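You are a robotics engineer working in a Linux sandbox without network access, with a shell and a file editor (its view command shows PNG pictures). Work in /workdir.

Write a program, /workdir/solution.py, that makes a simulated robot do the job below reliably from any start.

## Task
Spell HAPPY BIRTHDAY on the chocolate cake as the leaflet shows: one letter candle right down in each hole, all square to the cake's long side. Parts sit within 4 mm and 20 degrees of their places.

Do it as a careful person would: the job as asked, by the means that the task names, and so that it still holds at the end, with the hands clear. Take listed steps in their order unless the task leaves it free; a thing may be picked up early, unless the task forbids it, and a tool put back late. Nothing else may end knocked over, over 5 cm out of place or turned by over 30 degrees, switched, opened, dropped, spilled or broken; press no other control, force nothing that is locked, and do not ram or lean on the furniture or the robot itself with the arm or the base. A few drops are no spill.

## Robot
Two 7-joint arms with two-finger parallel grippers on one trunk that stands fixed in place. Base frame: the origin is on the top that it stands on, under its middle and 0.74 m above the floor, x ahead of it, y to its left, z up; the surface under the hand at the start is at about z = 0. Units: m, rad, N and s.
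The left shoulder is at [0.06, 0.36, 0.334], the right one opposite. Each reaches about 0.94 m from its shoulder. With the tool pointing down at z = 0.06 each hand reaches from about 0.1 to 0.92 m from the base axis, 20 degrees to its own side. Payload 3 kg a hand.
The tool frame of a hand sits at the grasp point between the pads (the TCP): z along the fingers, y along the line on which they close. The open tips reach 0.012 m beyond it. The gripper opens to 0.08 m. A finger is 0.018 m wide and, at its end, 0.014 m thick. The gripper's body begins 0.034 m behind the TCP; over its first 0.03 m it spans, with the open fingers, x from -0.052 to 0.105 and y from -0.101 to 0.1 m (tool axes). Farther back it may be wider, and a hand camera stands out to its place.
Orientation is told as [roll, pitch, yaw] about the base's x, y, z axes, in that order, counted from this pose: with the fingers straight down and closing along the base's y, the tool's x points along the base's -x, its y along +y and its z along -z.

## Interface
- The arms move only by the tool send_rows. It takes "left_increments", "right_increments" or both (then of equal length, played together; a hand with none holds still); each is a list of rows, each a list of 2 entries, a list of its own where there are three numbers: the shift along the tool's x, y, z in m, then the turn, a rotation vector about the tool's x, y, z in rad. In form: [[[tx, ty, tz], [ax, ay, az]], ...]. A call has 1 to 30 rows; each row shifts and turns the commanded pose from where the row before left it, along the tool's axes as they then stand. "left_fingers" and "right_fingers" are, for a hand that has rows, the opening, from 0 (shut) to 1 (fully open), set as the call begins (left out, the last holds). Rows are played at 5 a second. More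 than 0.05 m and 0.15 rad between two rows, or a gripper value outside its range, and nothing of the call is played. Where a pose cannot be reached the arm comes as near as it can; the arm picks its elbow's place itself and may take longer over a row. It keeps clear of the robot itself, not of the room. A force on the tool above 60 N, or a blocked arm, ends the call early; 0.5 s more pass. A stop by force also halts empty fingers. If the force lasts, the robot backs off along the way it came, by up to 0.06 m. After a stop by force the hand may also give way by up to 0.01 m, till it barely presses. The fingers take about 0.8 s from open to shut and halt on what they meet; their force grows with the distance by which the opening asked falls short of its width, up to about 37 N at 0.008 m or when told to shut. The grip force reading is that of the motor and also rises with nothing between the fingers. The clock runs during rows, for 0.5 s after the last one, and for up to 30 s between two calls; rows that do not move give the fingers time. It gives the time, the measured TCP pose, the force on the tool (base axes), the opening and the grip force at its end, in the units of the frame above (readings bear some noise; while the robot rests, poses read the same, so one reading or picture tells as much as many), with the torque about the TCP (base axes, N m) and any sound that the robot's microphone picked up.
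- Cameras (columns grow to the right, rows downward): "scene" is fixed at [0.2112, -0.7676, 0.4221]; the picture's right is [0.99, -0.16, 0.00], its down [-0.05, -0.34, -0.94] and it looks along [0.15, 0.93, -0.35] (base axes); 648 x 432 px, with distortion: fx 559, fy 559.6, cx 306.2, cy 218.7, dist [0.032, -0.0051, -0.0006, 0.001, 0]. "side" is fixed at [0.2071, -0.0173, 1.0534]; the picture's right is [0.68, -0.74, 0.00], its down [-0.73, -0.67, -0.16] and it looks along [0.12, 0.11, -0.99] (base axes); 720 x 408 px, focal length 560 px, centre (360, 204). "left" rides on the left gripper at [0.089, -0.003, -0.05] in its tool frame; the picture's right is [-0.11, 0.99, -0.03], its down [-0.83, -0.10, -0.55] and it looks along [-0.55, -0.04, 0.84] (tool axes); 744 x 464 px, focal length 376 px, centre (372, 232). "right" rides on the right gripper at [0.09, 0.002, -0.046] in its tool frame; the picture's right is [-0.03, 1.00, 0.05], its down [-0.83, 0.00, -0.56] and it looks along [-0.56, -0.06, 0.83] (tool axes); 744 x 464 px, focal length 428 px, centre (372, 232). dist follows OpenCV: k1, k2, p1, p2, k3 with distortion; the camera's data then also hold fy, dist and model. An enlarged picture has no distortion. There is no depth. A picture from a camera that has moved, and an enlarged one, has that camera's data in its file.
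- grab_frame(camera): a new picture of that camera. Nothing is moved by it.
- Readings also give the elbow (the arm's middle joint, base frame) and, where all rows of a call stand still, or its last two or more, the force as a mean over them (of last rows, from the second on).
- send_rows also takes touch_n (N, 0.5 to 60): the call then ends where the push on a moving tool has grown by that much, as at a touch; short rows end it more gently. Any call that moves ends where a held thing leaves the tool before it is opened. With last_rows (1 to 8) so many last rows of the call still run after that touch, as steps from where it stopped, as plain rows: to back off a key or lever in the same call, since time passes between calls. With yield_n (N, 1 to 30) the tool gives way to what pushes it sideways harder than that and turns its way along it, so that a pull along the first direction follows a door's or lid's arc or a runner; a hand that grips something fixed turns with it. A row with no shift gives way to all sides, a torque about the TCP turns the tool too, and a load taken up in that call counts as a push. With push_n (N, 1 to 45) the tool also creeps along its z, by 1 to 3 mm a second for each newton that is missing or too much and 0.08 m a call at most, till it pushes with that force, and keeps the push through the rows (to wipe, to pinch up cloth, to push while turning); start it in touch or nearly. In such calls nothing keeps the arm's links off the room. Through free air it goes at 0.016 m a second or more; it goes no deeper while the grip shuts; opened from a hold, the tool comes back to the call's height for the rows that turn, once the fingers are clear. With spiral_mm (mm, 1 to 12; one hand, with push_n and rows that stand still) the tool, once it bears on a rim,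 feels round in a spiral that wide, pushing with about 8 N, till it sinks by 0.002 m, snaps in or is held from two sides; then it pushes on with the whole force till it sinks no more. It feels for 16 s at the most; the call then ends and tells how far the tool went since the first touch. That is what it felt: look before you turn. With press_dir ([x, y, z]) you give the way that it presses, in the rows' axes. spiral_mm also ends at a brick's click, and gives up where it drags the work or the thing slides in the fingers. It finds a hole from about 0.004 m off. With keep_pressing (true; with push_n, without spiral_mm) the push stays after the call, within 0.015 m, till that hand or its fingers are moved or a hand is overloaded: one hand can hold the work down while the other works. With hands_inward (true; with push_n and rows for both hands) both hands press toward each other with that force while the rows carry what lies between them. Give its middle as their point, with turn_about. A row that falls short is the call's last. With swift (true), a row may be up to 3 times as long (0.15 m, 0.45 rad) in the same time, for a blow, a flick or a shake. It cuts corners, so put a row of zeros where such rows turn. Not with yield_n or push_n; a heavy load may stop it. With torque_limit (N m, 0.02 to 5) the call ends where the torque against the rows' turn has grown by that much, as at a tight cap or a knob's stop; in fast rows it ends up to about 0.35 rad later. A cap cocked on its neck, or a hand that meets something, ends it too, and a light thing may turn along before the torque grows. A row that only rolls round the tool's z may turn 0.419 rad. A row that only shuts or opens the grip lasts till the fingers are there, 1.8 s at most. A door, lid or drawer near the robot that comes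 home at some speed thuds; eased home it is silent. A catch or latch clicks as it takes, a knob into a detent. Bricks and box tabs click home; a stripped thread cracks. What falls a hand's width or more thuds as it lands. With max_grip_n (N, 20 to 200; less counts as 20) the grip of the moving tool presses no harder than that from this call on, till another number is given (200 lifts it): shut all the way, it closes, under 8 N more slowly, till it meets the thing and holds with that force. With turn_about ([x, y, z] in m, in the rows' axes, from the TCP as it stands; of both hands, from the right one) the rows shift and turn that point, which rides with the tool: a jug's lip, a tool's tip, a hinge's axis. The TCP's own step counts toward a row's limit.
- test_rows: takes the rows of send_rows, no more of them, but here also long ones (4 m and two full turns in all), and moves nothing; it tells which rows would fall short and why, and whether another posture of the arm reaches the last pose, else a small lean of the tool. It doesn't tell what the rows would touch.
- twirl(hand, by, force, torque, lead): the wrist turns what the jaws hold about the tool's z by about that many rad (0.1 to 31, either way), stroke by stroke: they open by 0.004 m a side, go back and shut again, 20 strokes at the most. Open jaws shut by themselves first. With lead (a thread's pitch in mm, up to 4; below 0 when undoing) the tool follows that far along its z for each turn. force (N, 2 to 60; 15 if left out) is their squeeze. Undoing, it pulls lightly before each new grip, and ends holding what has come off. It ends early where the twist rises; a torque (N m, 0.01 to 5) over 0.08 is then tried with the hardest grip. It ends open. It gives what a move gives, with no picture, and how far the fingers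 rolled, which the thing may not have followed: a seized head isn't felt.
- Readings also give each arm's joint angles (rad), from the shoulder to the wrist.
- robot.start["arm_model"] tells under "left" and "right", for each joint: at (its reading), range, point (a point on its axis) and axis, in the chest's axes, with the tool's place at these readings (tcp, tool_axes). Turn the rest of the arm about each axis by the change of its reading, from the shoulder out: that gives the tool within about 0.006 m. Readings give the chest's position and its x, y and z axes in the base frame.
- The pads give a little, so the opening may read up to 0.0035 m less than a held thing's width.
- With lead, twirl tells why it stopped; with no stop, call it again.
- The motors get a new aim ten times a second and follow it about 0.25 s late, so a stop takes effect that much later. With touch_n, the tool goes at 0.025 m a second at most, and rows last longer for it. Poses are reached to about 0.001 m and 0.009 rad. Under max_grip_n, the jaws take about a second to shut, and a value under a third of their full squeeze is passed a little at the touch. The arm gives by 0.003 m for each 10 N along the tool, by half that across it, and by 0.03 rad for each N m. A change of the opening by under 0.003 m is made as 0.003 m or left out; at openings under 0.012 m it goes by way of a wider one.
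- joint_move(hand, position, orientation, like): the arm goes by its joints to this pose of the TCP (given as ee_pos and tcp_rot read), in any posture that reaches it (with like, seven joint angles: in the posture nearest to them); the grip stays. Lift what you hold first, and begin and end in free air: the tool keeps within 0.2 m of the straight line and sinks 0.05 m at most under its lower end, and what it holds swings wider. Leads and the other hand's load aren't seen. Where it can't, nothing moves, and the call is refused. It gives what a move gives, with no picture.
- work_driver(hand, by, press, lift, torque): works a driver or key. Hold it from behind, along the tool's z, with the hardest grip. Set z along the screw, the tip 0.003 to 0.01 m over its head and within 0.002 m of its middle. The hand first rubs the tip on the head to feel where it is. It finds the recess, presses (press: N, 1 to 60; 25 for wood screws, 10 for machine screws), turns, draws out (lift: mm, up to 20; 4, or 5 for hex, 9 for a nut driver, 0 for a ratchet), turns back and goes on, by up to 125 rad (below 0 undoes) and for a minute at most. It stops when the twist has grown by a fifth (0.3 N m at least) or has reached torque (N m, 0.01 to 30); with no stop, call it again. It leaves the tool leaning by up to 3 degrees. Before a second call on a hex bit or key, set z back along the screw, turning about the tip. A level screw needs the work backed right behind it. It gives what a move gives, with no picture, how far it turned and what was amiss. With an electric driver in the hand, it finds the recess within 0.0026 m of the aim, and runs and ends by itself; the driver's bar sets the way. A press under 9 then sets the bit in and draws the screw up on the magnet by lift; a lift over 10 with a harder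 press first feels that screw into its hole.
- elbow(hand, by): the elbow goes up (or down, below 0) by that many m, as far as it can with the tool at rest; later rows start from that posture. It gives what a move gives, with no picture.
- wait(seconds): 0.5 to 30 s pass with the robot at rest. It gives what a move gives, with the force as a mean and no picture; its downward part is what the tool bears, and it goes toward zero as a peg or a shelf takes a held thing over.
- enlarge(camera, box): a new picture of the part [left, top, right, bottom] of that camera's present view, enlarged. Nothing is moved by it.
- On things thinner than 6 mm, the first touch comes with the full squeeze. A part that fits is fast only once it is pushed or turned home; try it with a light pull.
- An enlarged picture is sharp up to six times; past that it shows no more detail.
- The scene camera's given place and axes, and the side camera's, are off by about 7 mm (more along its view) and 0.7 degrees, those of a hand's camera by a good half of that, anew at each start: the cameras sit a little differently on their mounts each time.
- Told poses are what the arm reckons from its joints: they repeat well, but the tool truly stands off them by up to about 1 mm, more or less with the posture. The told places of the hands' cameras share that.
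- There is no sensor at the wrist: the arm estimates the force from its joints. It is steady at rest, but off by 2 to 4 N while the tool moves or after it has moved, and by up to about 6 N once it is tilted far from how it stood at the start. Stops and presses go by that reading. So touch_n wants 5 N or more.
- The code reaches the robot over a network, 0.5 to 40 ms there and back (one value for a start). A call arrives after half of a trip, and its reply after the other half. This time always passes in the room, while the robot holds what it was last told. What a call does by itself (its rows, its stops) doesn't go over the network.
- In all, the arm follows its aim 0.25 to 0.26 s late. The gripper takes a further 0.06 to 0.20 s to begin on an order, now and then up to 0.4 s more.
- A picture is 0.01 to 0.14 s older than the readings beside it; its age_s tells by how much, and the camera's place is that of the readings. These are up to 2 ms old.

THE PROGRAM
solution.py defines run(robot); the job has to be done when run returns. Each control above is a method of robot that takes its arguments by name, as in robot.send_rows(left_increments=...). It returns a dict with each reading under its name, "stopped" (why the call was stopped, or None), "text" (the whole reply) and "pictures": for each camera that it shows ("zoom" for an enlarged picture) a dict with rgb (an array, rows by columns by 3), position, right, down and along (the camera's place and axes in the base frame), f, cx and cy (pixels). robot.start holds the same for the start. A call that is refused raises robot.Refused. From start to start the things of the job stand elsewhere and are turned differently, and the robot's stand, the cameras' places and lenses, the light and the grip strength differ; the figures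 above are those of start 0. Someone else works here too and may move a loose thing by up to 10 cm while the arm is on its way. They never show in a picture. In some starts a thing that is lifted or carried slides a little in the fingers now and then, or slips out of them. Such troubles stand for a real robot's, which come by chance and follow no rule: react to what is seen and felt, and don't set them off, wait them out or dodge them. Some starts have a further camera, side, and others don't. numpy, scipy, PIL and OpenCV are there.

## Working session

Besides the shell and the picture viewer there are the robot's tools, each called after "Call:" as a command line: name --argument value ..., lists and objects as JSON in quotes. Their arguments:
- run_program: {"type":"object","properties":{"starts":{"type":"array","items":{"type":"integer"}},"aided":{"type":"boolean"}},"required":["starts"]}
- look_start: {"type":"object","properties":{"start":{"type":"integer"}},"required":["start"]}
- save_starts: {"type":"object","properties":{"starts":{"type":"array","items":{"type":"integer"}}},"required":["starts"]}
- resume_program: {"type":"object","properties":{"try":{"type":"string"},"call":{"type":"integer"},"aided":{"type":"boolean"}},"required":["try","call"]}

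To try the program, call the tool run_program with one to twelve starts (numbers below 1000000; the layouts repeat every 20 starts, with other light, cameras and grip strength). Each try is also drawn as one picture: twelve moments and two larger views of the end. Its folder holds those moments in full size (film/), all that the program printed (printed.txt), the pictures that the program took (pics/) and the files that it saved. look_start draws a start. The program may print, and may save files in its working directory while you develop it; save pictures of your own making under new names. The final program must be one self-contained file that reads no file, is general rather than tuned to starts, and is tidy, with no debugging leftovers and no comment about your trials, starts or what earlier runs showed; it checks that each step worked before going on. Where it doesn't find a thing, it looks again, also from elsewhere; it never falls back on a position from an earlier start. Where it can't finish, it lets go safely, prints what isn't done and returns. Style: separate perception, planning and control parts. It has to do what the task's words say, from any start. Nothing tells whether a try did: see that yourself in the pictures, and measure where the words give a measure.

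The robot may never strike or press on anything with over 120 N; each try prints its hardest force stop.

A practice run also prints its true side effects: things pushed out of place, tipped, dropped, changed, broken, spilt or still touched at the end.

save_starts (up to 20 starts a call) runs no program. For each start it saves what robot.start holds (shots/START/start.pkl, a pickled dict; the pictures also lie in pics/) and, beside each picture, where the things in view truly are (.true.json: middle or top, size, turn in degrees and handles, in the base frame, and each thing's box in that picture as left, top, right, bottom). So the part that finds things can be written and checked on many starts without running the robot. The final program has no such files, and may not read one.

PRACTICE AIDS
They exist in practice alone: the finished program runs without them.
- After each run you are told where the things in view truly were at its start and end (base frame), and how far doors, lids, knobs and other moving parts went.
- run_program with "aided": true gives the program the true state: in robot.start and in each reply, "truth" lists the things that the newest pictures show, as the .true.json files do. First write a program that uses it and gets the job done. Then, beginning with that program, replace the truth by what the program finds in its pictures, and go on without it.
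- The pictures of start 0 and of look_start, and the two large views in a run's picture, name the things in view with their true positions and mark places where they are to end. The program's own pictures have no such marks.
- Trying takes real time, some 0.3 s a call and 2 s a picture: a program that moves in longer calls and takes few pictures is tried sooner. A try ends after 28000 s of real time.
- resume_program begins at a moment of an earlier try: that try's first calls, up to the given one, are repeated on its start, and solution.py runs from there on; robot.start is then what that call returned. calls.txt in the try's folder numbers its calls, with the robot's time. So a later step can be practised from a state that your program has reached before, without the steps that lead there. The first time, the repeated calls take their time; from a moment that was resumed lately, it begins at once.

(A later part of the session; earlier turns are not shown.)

```bash
cd /workdir && cat src/d_plan.py src/e_choose.py
```

```text
# ======================================================================================
# Planning: postures and paths
# ======================================================================================

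def hand_spheres(opening, mount):
    """Spheres (x, y, z, radius) in the tool frame that cover the fingers, the gripper and its camera."""
    balls = []
    for side in (-1, 1):
        balls += [(0, side * (opening / 2 + 0.007), 0.003, 0.009), (0, side * (opening / 2 + 0.014), -0.018, 0.013)]
        balls += [(x, side * 0.091, -0.045, 0.012) for x in (-0.01, 0.01)]
        balls += [(side * 0.04, 0, -0.14, 0.046)]
    balls += [(0, y, -0.058, 0.025) for y in np.linspace(-0.078, 0.078, 7)]
    balls += [(0, y, -0.088, 0.031) for y in np.linspace(-0.074, 0.074, 5)]
    balls += [(-0.04, 0, -0.066, 0.024), (0.06, 0, -0.085, 0.02), (*mount([0, 0, -0.016]), 0.026)]
    return np.array(balls)


class Chain:
    """Kinematics and bulk of one arm, for many postures at once."""

    def __init__(self, model, chest):
        self.at = np.array(model["at"])
        self.low, self.high = np.array(model["range"]).T
        self.points = chest(model["point"])
        self.axes = unit(np.array(model["axis"]) @ chest.R.T)
        self.tool = chest @ Pose(model["tcp"], Rotation.from_matrix(np.transpose(model["tool_axes"])).as_matrix())
        self.skew = np.array([np.cross(np.eye(3), axis) for axis in self.axes])
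        self.shoulder = self.points[0]
        self.column = np.array([(*self.shoulder[:2], z, r) for z, r in
                                ((0.02, 0.078), (0.07, 0.07), (0.12, 0.062), (0.16, 0.06), (0.2, 0.064), (0.25, 0.072))])

    def forward(self, q):
        """Tool places, tool axes, joint points and joint axes."""
        delta = np.atleast_2d(q) - self.at
        R, shift = np.tile(np.eye(3), (len(delta), 1, 1)), np.zeros((len(delta), 3))
        points, axes = [], []
        for point, axis, skew, angle in zip(self.points, self.axes, self.skew, delta.T[..., None, None]):
            points.append(R @ point + shift)
            axes.append(R @ axis)
            R = R @ (np.eye(3) + np.sin(angle) * skew + (1 - np.cos(angle)) * (skew @ skew))
            shift = points[-1] - R @ point
        return R @ self.tool.p + shift, R @ self.tool.R, np.stack(points, 1), np.stack(axes, 1)

    def pose(self, q):
        place, R, _, _ = self.forward(q)
        return Pose(place[0], R[0])

    def inverse(self, goal, seeds, rounds=50, margin=0.03):
        """The posture that each seed leads to, and whether it reaches the goal."""
        low, high = self.low + margin, self.high - margin
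        q = np.clip(np.atleast_2d(seeds), low, high)
        for _ in range(rounds):
            place, R, points, axes = self.forward(q)
            error = np.c_[goal.p - place, 0.3 * rotvec_of(goal.R @ R.transpose(0, 2, 1))]
            if np.abs(error).max() < 2e-5:
                break
            J = np.concatenate([np.cross(axes, place[:, None] - points), 0.3 * axes], 2)
            for _ in range(2):
                step = (J @ np.linalg.solve(J.transpose(0, 2, 1) @ J + 1e-4 * np.eye(6), error[..., None]))[..., 0]
                J = J * ~(((q <= low) & (step < 0)) | ((q >= high) & (step > 0)))[..., None]
            step *= np.minimum(1, 0.4 / np.abs(step).max(1, keepdims=True).clip(1e-9))
            q = np.clip(q + step, low, high)
        return q, np.linalg.norm(error, axis=1) < 3e-4

    def solutions(self, goal, samples=150):
        """All postures that reach the goal, sampled over the last joint's range."""
        place, R, points, axes = (part[0] for part in self.forward(np.zeros(7)))
        shoulder, elbow, wrist, flange = points[[0, 3, 4, 6]]
        sign = np.sign(axes[0, 2])
        q7 = np.tile(np.linspace(self.low[6], self.high[6], samples), 2)
        whole, unrolled = goal @ Pose(place, R).inv(), turn(-q7[:, None] * axes[6])
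        link6 = whole.R @ unrolled
        reach = shoulder - whole(flange + unrolled @ (wrist - flange))
        upper, fore = np.linalg.norm(shoulder - elbow), np.linalg.norm(wrist - elbow)
        bend = (upper ** 2 + fore ** 2 - np.sum(reach ** 2, 1)) / (2 * upper * fore)
        q4 = 2 * np.pi - angle_between(shoulder - elbow, wrist - elbow) - np.arccos(bend.clip(-1, 1))
        a = np.einsum("nij,ni->nj", link6, reach)
        b = elbow - wrist + turn(-q4[:, None] * Y) @ (shoulder - elbow)
        pitch = b[:, 2] / np.hypot(a[:, 0], a[:, 2])
        q6 = np.repeat([1, -1], samples) * np.arccos(pitch.clip(-1, 1)) - np.arctan2(a[:, 0], a[:, 2])
        c = np.einsum("nij,nj->ni", turn(q6[:, None] * Y), a)
        q5 = np.arctan2(b[:, 1], b[:, 0]) - np.arctan2(c[:, 1], c[:, 0])
        link3 = link6 @ turn(-q6[:, None] * Y) @ turn(-q5[:, None] * Z) @ turn(-q4[:, None] * Y)
        q1, q2 = np.arctan2(link3[:, 1, 2], link3[:, 0, 2]), np.arccos(link3[:, 2, 2].clip(-1, 1))
        q3 = np.arctan2(link3[:, 2, 1], -link3[:, 2, 0])
        q = np.c_[sign * q1, q2, sign * q3, q4, sign * q5, q6, q7][(np.abs(bend) < 1) & (np.abs(pitch) < 1)]
        q = np.vstack([q, q * [1, -1, 1, 1, 1, 1, 1] + [np.pi, 0, np.pi, 0, 0, 0, 0]])
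        q = (q - self.low) % (2 * np.pi) + self.low
        return q[self.slack(q).min(axis=1, initial=np.inf) > 0.03]

    def slack(self, q):
        return np.minimum(q - self.low, self.high - q)

    def spheres(self, q, tool_balls):
        """Spheres of the upper arm, the forearm with the wrist, and the hand: each (postures, n, 4)."""
        place, R, points, axes = self.forward(q)
        shoulder, upper, elbow, wrist = (points[:, j] for j in (0, 2, 3, 4))
        fore = wrist + axes[:, 4] * np.sum((elbow - wrist) * axes[:, 4], 1, keepdims=True)
        knuckle = place + R[:, :, 2] * np.sum((wrist - place) * R[:, :, 2], 1, keepdims=True)

        def pack(balls):
            return np.stack([np.c_[centre, np.full(len(centre), radius)] for centre, radius in balls], 1)

        upper_arm = [(shoulder + k * 0.065 * axes[:, 1], 0.065) for k in (-1, 0, 1)]
        upper_arm += [(shoulder + t * (upper - shoulder), 0.064) for t in (0.25, 0.5, 0.75)]
        upper_arm += [(elbow + k * 0.05 * axes[:, 3], 0.065) for k in (-1, 1)]
        forearm = [(fore + t * (wrist - fore), 0.06) for t in (0.25, 0.42, 0.6, 0.8, 1)]
        forearm += [(fore + t * (wrist - fore) + k * 0.075 * axes[:, 5], 0.048) for t in (0.75, 1) for k in (-1, 1)]
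        forearm += [(knuckle + t * R[:, :, 2], 0.05) for t in (-0.04, 0, 0.05)]
        centres = place[:, None] + tool_balls[:, :3] @ R.transpose(0, 2, 1)
        radii = np.broadcast_to(tool_balls[:, 3:], (*centres.shape[:2], 1))
        return pack(upper_arm), pack(forearm), np.concatenate([centres, radii], 2)


def sphere_gap(a, b):
    """The least gap between two sets of spheres, for each posture."""
    a, b = a[..., :, None, :], b[..., None, :, :]
    return (np.linalg.norm(a[..., :3] - b[..., :3], axis=-1) - a[..., 3] - b[..., 3]).min(axis=(-1, -2))


class Space:
    """Where one arm is free to go, among the room's boxes and with the other arm at rest."""

    LINK_MARGIN = 0.012
    ARM_MARGIN = 0.032      # the robot keeps this far from itself

    def __init__(self, chain, tool_balls, boxes, other_arm):
        self.chain, self.tool_balls, self.boxes, self.other_arm = chain, tool_balls, boxes, other_arm
        self.column_margins = np.outer(np.interp(tool_balls[:, 2], [-0.14, -0.1, -0.04, -0.02], [12, 33, 33, 28]), [0, 0, 0, MM])
        self.random = np.random.default_rng()

    def hand_clearance(self, pose):
        balls = np.c_[pose(self.tool_balls[:, :3]), self.tool_balls[:, 3]]
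        gaps = [(box.distance(balls[:, :3]) - balls[:, 3]).min() for box in self.boxes]
        return min(*gaps, sphere_gap(balls + self.column_margins, self.chain.column),
                   sphere_gap(balls, self.other_arm) - self.ARM_MARGIN)

    def gaps(self, q):
        """The clearance to each obstacle, for each posture."""
        upper_arm, forearm, hand = self.chain.spheres(q, self.tool_balls)
        links = np.concatenate([upper_arm[:, 3:], forearm], 1) + [0, 0, 0, self.LINK_MARGIN]
        balls = np.concatenate([links, hand], 1)
        gaps = [(box.distance(balls[..., :3]) - balls[..., 3]).min(1) for box in self.boxes]
        wrist = forearm[:, [4, -3, -2, -1]] + [0, 0, 0, self.LINK_MARGIN]
        gaps += [sphere_gap(np.concatenate([wrist, hand + self.column_margins], 1), self.chain.column),
                 sphere_gap(np.concatenate([wrist, hand], 1), upper_arm[:, :6]),
                 sphere_gap(hand, forearm[:, :3]), sphere_gap(balls, self.other_arm) - self.ARM_MARGIN]
        return np.array(gaps)

    def clearance(self, q):
        return self.gaps(q).min(axis=0)

    def strain(self, q, gap):
        """How awkward each posture is: near joint limits or obstacles, with a low or straight elbow, or a twisted forearm."""
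        limits = (np.maximum(0, 1 - self.chain.slack(q) / [0.4, 0.4, 0.4, 0.2, 0.4, 0.4, 0.4]) ** 2).sum(1)
        elbow_height = self.chain.forward(q)[2][:, 3, 2]
        return (4 * limits + 50 * np.maximum(0, 0.025 - gap) + 4 * np.maximum(0, 0.56 - elbow_height)
                + 6 * np.maximum(0, 1.1 - q[:, 3]) + np.maximum(0, np.abs(q[:, 4]) - 1.5))

    def posture(self, poses, near, least=0.002):
        """The best posture at the last pose among those that can follow all the poses: (cost, posture)."""
        q = self.chain.solutions(poses[0])
        cost = np.zeros(len(q))
        for pose in poses:
            if len(q):
                moved, reached = self.chain.inverse(pose, q, rounds=12)
                gap = self.clearance(moved)
                good = reached & (np.abs(moved - q).max(1) < 0.6) & (gap > least)
                q, cost = moved[good], np.maximum(cost, self.strain(moved, gap))[good]
        if not len(q):
            return np.inf, None
        cost += 0.12 * np.linalg.norm(q - near, axis=1) + 0.1 * (np.abs(q[:, 2]) + np.abs(q[:, 4]))
        return cost.min(), q[cost.argmin()]

    def is_free(self, a, b, least):
        """Whether the straight way in joint space is clear; near its ends it may be as tight as they are."""
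        steps = int(np.abs(b - a).max() / 0.04) + 3
        gaps = self.gaps(np.linspace(a, b, steps))
        ramp = np.arange(steps) * 0.001 - 0.003
        return bool((gaps >= np.minimum(least, np.minimum(gaps[:, :1] + ramp, gaps[:, -1:] + ramp[::-1]))).all())

    def path(self, start, goal, least=0.012):
        """Postures that lead from start to goal, or None."""
        if self.is_free(start, goal, least):
            return [start, goal]
        nodes = [start, goal]
        for t, rise in product((0, 0.25, 0.5, 0.75, 1), (0.05, 0.1, 0.2)):
            q = start + t * (goal - start)
            nodes.append(self.chain.inverse(self.chain.pose(q).shifted(rise * Z), q)[0][0])
        for spread in (0.0, 0.3, 0.7):
            extra = start + self.random.uniform(0, 1, (60, 1)) * (goal - start) + self.random.normal(0, spread, (60, 7))
            nodes = np.vstack([nodes, np.clip(extra, self.chain.low + 0.1, self.chain.high - 0.1)[:60 if spread else 0]])
            nodes = nodes[(self.clearance(nodes) > least) | (np.arange(len(nodes)) < 2)]
            route = self.shortest_route(nodes, least)
            if route:
                return route
        return None

    def shortest_route(self, nodes, least):
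        """Searches from node 0 to node 1, checking only the legs that a shortest route uses."""
        length = np.linalg.norm((nodes[:, None] - nodes) * [1, 1, 1, 1, 0.5, 0.7, 0.3], axis=2) + 0.1
        checked = set()
        for _ in range(120):
            _, before = dijkstra(length, indices=0, return_predecessors=True)
            if before[1] < 0:
                return None
            route = [1]
            while route[0]:
                route.insert(0, before[route[0]])
            for a, b in zip(route, route[1:]):
                if (a, b) not in checked and not self.is_free(nodes[a], nodes[b], least):
                    length[a, b] = length[b, a] = 0
                    break
                checked.add((a, b))
            else:
                return list(nodes[route])
        return None


# ======================================================================================
# Planning: views, grips and transfers
# ======================================================================================

REST = np.array([0.15, -0.7, 0, 2.0, 0, 1.5, 0])    # raised, above the arm's own side of the table
TRUNK = Box.between(Pose(), [-0.3, -0.04, 0], [0.1, 0.04, 1.2])
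IDLE_OPENING = 0.026
HOVER_HEIGHT, HOVER_OFFSET = 0.011, 0.023           # of the spike's tip, above the icing and beside its row

# Grips as (drawback, headings, tilt). At headings 0 and 180 the pads lie on the letter's faces, else on its edges.
FACES, EDGES = (0, 180), (90, 270)
UPRIGHT_GRIPS = ((0, FACES, 0), (0.4, FACES, 12), (0.8, FACES, 24), (1.6, FACES, 36),
                 (2.5, EDGES, 0), (2.8, EDGES, -12), (3, EDGES, 24), (4, EDGES, 55), (4, EDGES, 62))
FALLEN_GRIPS = tuple((0, EDGES, tilt) for tilt in (90, 80, -75, -65, -55))


@dataclass
class Descent:
    """A way straight down from a posture in free air to a pose of the tool."""

    cost: float
    posture: np.ndarray = None
    bottom: Pose = None


@dataclass
class Load:
    """A candle in a hand: its pose in the tool frame, its width between the pads, and the way to where it was."""

    hand: str
    candle: Candle
    held: Pose
    width: float
    source: Descent = None

    @property
    def opening(self):
        return self.width + 0.016

    def tool_for(self, pose):
        return pose @ self.held.inv()


@dataclass
class Placing:
    """How a load gets into a hole. Hover and seat are poses of the candle."""

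    cost: float
    hole: int = None
    posture: np.ndarray = None
    hover: Pose = None
    seat: Pose = None
    own_view: bool = False      # whether the holding hand's camera sees the hovering spike and the ring


def straightened(candle):
    """The pose of a standing candle once the fingers have set it upright in its hole."""
    if not candle.upright:
        return candle.pose
    pivot = 0.012 * Z
    return Pose(candle.pose(pivot) - pivot, swing(candle.pose.R[:, 2], Z) @ candle.pose.R)


def grip_on(candle, hand, heading, tilt):
    """The load that a grip gives. The tilt leans the hand about the pads' axis, and raises its camera."""
    shape, R = candle.shape, turn(np.radians(heading) * Z) @ TOOL_DOWN @ turn(np.radians(tilt) * Y)
    if heading in FACES:
        return Load(hand, candle, Pose((shape.length - 14 * MM) * Z, R).inv(), 2 * shape.half_thickness)
    widest = shape.corners[shape.corners[:, 0] > shape.corners[:, 0].max() - 0.4 * MM, 2].max()
    point = np.clip(widest, shape.length - 24 * MM, shape.length - 11 * MM) * Z
    if candle.upright:
        point = point - abs(tilt) / 10 * MM * R[:, 2]
    else:
        up = candle.pose.R[2]
        point = point + (np.abs(up @ R) @ [9 * MM, 0, 12 * MM] + 2.2 * MM - shape.half_thickness) * up
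    return Load(hand, candle, Pose(point, R).inv(), 2 * shape.half_width)


class Planner:
    """Chooses views, grips and ways from the robot's state and the scene. It moves nothing."""

    def __init__(self, rig, eyes, scene):
        self.rig, self.eyes, self.scene = rig, eyes, scene
        self.tried = Counter()      # choices that were made before cost more, so that a new attempt differs

    # ----- free space

    def walls(self):
        """Bounds that the arms keep within: one wall stands behind the leaflet, and one left of the stands."""
        left = max((stand.pose.p[1] + stand.half.max() + 0.12 for stand in self.scene.stands), default=0)
        walls = [Box.between(Pose(), [x, max(left, y), -1], [2, 2, 2]) for x, y in ((-1, 0.51), (0.3, 0.45))]
        leaflet = self.scene.leaflet
        if not leaflet:
            return walls + [Box.between(Pose(), [0.6, -2, -1], [2, 2, 2])]
        top = Pose(leaflet.pose(leaflet.half[1] * Y), swing(X, leaflet.pose.R[:, 2] * [-1, -1, 0]))
        return walls + [Box.between(top @ Pose(R=turn(angle * Z)), [0, -2, -1], [2, 2, 2]) for angle in (-0.14, 0.14)]

    def obstacles(self, without):
        scene, room = self.scene, [TRUNK] + self.walls() + self.eyes.fixed_cameras
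        if not scene.leaflet:
            return room + [Box.between(Pose(), [0.2, -1, -1], [1, 1, 0.29])]
        table = Box.between(Pose(), [-1, -1, -1], [1, 1, scene.cake.table_height])
        return room + [table, scene.cake.box()] + scene.stands + scene.things(without)

    def arm_spheres(self, hand, postures):
        chain = self.rig.chain[hand]
        parts = chain.spheres(postures, hand_spheres(IDLE_OPENING, self.eyes.mount(hand)))
        return np.vstack([chain.column] + [part.reshape(-1, 4) for part in parts])

    def space(self, hand, opening=IDLE_OPENING, without=None, other_postures=REST):
        return Space(self.rig.chain[hand], hand_spheres(opening, self.eyes.mount(hand)), self.obstacles(without),
                     self.arm_spheres(OTHER[hand], other_postures))

    def low_zone(self):
        """Up to here a candle on the cake could reach, wherever the cake is."""
        top = self.scene.cake.pose.p[2] if self.scene.cake else WORK_CENTRE[2]
        return Box.between(Pose(), [-1, -1, -1], [1, 1, top + 0.05])

    def route(self, hand, posture, load):
        space = self.space(hand, self.rig.width(hand), other_postures=self.rig.joints(OTHER[hand]))
        space.boxes.append(self.low_zone())
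        if load and load.hand == hand:
            balls = np.c_[load.held(np.outer([-0.006, 0.015, 0.046], Z)), [0.008, 0.01, 0.018]]
            space = Space(space.chain, np.vstack([space.tool_balls, balls]), space.boxes, space.other_arm)
        return space.path(self.rig.joints(hand), posture)

    # ----- views

    def view_pose(self, hand, target, azimuth, elevation, distance):
        """The tool's pose when its camera looks at the target from this direction (in degrees)."""
        back, down = (direction(np.radians(azimuth), np.radians(elevation + extra)) for extra in (0, 90))
        return Pose(target + distance * back, np.c_[np.cross(back, down), down, -back]) @ self.eyes.mount(hand).inv()

    def view_posture(self, space, hand, pose):
        if space.hand_clearance(pose) < 0.02:
            return np.inf, None
        return space.posture([pose], self.rig.joints(hand), least=0.015)

    def overviews(self, hand, attempt):
        """Postures high above the table, from which the hand's half of it and the leaflet show."""
        side, space, sway = SIDE[hand], self.space(hand), (0, 12, -12)[attempt % 3]
        views = (([0.35, side * 0.22, 0.03], 0, 80), ([0.5, side * 0.03, 0.08], 30, 52), ([0.48, side * 0.03, 0.08], 8, 56))
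        found = [self.view_posture(space, hand, self.view_pose(hand, np.array(target), 180 - side * aside + sway, elevation, 0.46))
                 for target, aside, elevation in views]
        return [posture for _, posture in found if posture is not None]

    def views_around(self, hands, target, count, stations, attempt=0):
        """(hand, posture) for views of the target from directions far apart. A station is (elevation, distance)."""
        options = []
        for hand in hands:
            space = self.space(hand)
            for azimuth in np.arange(0, 360, 30) + 10 * attempt:
                for rank, station in enumerate(stations):
                    pose = self.view_pose(hand, target, azimuth, *station)
                    eye = pose(self.eyes.mount(hand).p)
                    if self.scene.leaflet.hides(eye, target + 15 * RING_RIM).any():
                        continue
                    cost, posture = self.view_posture(space, hand, pose)
                    if cost < 2.5:
                        options.append((cost + 0.3 * rank, np.radians(azimuth), hand, posture))
                        break

        def drawback(chosen):
            alike = [1.5 * np.cos(2 * (a[1] - b[1])) + np.cos(a[1] - b[1]) + 0.3 * (a[2] != b[2]) for a, b in combinations(chosen, 2)]
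            return sum(option[0] for option in chosen) + sum(alike)

        chosen = min(combinations(options, min(count, len(options))), key=drawback)
        return sorted((option[2:] for option in chosen), key=lambda view: (view[0], view[1][6]))

    def watching(self, load, placing, pictures=()):
        """The cost of the free hand's best view of the hovering spike and its hole, and the posture for it.

        The view should cross that of the holding hand and those of the given pictures.
        """
        holder, hand, cake = load.hand, OTHER[load.hand], self.scene.cake
        hover, seated, ring = load.tool_for(placing.hover), load.tool_for(placing.seat), cake.holes[placing.hole]
        postures = [self.rig.chain[holder].inverse(pose, placing.posture)[0][0] for pose in (hover, seated, seated.shifted(0.09 * Z))]
        space = self.space(hand, other_postures=np.array([placing.posture] + postures))
        things = self.scene.things(load.candle)
        covers = things + hand_boxes(hover, load.width, self.eyes.mount(holder)) + [replace(load.candle, pose=placing.hover).box()]
        spike = placing.hover(np.outer([-4, 2, 8, 14, 20], MM * Z))
        eyes = [picture.camera.p for picture in pictures] or [hover(self.eyes.mount(holder).p)] * placing.own_view
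        taken = unit((np.reshape(eyes, (-1, 3)) - ring) * [1, 1, 0])
        options = []
        for azimuth, elevation, distance in product(range(0, 360, 12), (22, 30, 38, 46, 54), (0.26, 0.33, 0.42, 0.52)):
            eye = spike[2] + distance * direction(*np.radians([azimuth, elevation]))
            behind = eye + (spike - eye) * (eye[2] - ring[2]) / (eye[2] - spike[:, 2:])
            if np.linalg.norm(behind - ring, axis=1).min() > 9 * MM:
                alike = np.sum(np.abs(taken @ direction(np.radians(azimuth), 0)) ** 3)
                options.append((1.5 * np.mean(~cake.is_plain(behind)) + 2 * alike + 3 * (distance - 0.26) + abs(elevation - 36) / 30
                                + self.tried[hand, azimuth // 36], eye, behind, (azimuth, elevation, distance)))
        best = (np.inf, None)
        for drawback, eye, behind, view in sorted(options, key=lambda option: option[0]):
            if drawback + 0.4 > best[0]:
                break
            if not hidden(eye, np.vstack([spike, ring + RING_RIM]), covers).any():
                cost, posture = self.view_posture(space, hand, self.view_pose(hand, spike[2], *view))
                best = min(best, (drawback + cost + 1.5 * hidden(eye, behind, things).mean(), posture), key=lambda entry: entry[0])
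        return best

    def watch_posture(self, load, placing, pictures):
        hand, posture = OTHER[load.hand], self.watching(load, placing, pictures)[1]
        if posture is None:
            raise Setback("the free hand has no view of the spike")
        x, y, _ = self.rig.chain[hand].pose(posture)(self.eyes.mount(hand).p) - placing.hover.p
        self.tried[hand, round(np.degrees(np.arctan2(y, x))) % 360 // 36] += 1
        return posture

    # ----- transfers

    def descent(self, space, way, rises, near):
        """The way leads from the lowest pose to the foot of a vertical rise, the highest one that can be had."""
        if min(space.hand_clearance(pose) for pose in way) > 0.002:
            for rank, rise in enumerate(rises):
                upward = [way[-1].shifted(height * Z) for height in np.linspace(0, rise, int(rise / 0.045) + 2)[1:]]
                cost, posture = space.posture(way + upward, near)
                if posture is not None:
                    return Descent(cost + rank, posture, way[-1])
        return Descent(np.inf)

    def hovering(self, load, hole, seat):
        """Where the spike can hang beside its hole, over plain icing, and whether its own hand's camera sees both."""
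        cake, ring = self.scene.cake, HOLES[hole] * self.scene.cake.scale
        poses = [Pose(cake.pose(ring + [aside * MM, -np.sign(ring[1]) * HOVER_OFFSET, HOVER_HEIGHT]), seat.R)
                 for aside in (0, 20, -20, 40, -40, 55, -55) if abs(ring[0] + aside * MM) < 0.108 * cake.scale]
        for pose in poses:
            covers = self.scene.things(load.candle) + [replace(load.candle, pose=pose).box()]
            view = self.eyes.preview(load.hand, load.tool_for(pose), load.width)
            if view.camera.p[2] > pose.p[2] + 0.04 and view.sees(np.vstack([cake.pose(ring) + RING_RIM, pose(9 * MM * Z)]), covers).all():
                return pose, True
        return poses[0], False

    def insertion(self, load, hole, heading, near):
        """How the load gets into this hole, turned by the heading (in degrees) from square."""
        seat = self.scene.cake.seat(hole) @ Pose(R=turn(np.radians(heading) * Z))
        space = self.space(load.hand, load.opening, load.candle)
        if space.hand_clearance(load.tool_for(seat)) < 0.002:
            return Placing(np.inf)
        hover, own_view = self.hovering(load, hole, seat)
        descent = self.descent(space, [load.tool_for(pose) for pose in (seat, seat.shifted(0.035 * Z), hover)], (0.07, 0.055), near)
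        return Placing(descent.cost + 1.5 * (not own_view), hole, descent.posture, hover, seat, own_view)

    def parking(self, load, hole, near):
        """How the load gets into a spare hole, from which it can be taken again with a better grip."""
        scene, letter = self.scene, load.candle.letter
        spare = [other for other in scene.empty_holes if GREETING[other] != letter]
        options = [self.insertion(load, other, heading, near)
                   for other in spare[::-2][:3] or [hole] for heading in range(0, 360, 30 if spare else 10)]
        for placing in sorted(options, key=lambda option: option.cost):
            if np.isfinite(placing.cost):
                parked = replace(load.candle, pose=placing.seat)
                if any(np.isfinite(self.approach(grip_on(parked, hand, heading, 0), load.candle).cost)
                       for hand, heading in product(HANDS, FACES)):
                    return replace(placing, cost=placing.cost + 3)
        return Placing(np.inf)

    def placing(self, load, hole, near, limit=np.inf):
        """How the load gets into its hole or, with a grip that doesn't allow for that, into a spare one."""
        headings = FACES if load.candle.letter in SYMMETRIC else FACES[:1]
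        options = [self.insertion(load, hole, heading, near) for heading in headings]
        if limit > 3 and not any(np.isfinite(option.cost) for option in options):
            options = [self.parking(load, hole, near)]
        options = [replace(option, cost=option.cost + self.watching(load, option)[0] / 2) for option in options if option.cost < limit]
        return min(options, key=lambda option: option.cost, default=Placing(np.inf))

    def approach(self, load, without):
        """The descent to a candle that is to be taken."""
        tool = load.tool_for(straightened(load.candle))
        rise = self.scene.cake.pose.p[2] + 0.125 - tool.p[2]
        return self.descent(self.space(load.hand, load.opening, without), [tool], (rise, rise - 0.04), REST)

    def candidates(self, hole):
        """The candles with this hole's letter. One that is parked, fallen or close to an arm's base goes first."""
        scene = self.scene
        parked = [candle for other, candle in scene.on_cake.items() if other not in scene.done]
        pressing = [candle for candle in scene.off_cake if not candle.upright
                    or any(np.linalg.norm((candle.middle - chain.shoulder)[:2]) < 0.2 for chain in self.rig.chain.values())]
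        return [[candle for candle in group if candle.letter == GREETING[hole]] for group in (parked, pressing, scene.off_cake)]

    def picking(self, hole):
        """Which candle which hand should take for this hole, and how."""
        for candles in self.candidates(hole):
            options = []
            for candle, hand in product(candles, HANDS):
                for drawback, headings, tilt in UPRIGHT_GRIPS if candle.upright else FALLEN_GRIPS:
                    for heading in headings:
                        key = (*np.round(candle.middle[:2] / 0.03), hand, heading)
                        options.append((drawback + 2 * self.tried[key], key, grip_on(candle, hand, heading, tilt)))
            best = (np.inf, None, None)
            for drawback, key, load in sorted(options, key=lambda option: option[0]):
                if drawback + 1.5 > best[0]:
                    break
                load.source = self.approach(load, load.candle)
                cost = drawback + load.source.cost
                if cost + 0.7 < best[0]:
                    cost += self.placing(load, hole, load.source.posture, best[0] - cost - 0.4).cost
                    best = min(best, (cost, key, load), key=lambda entry: entry[0])
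            if best[2]:
                self.tried[best[1]] += 1
                return best[2]
        raise Surprise(f"no {GREETING[hole]} was found within reach")
```

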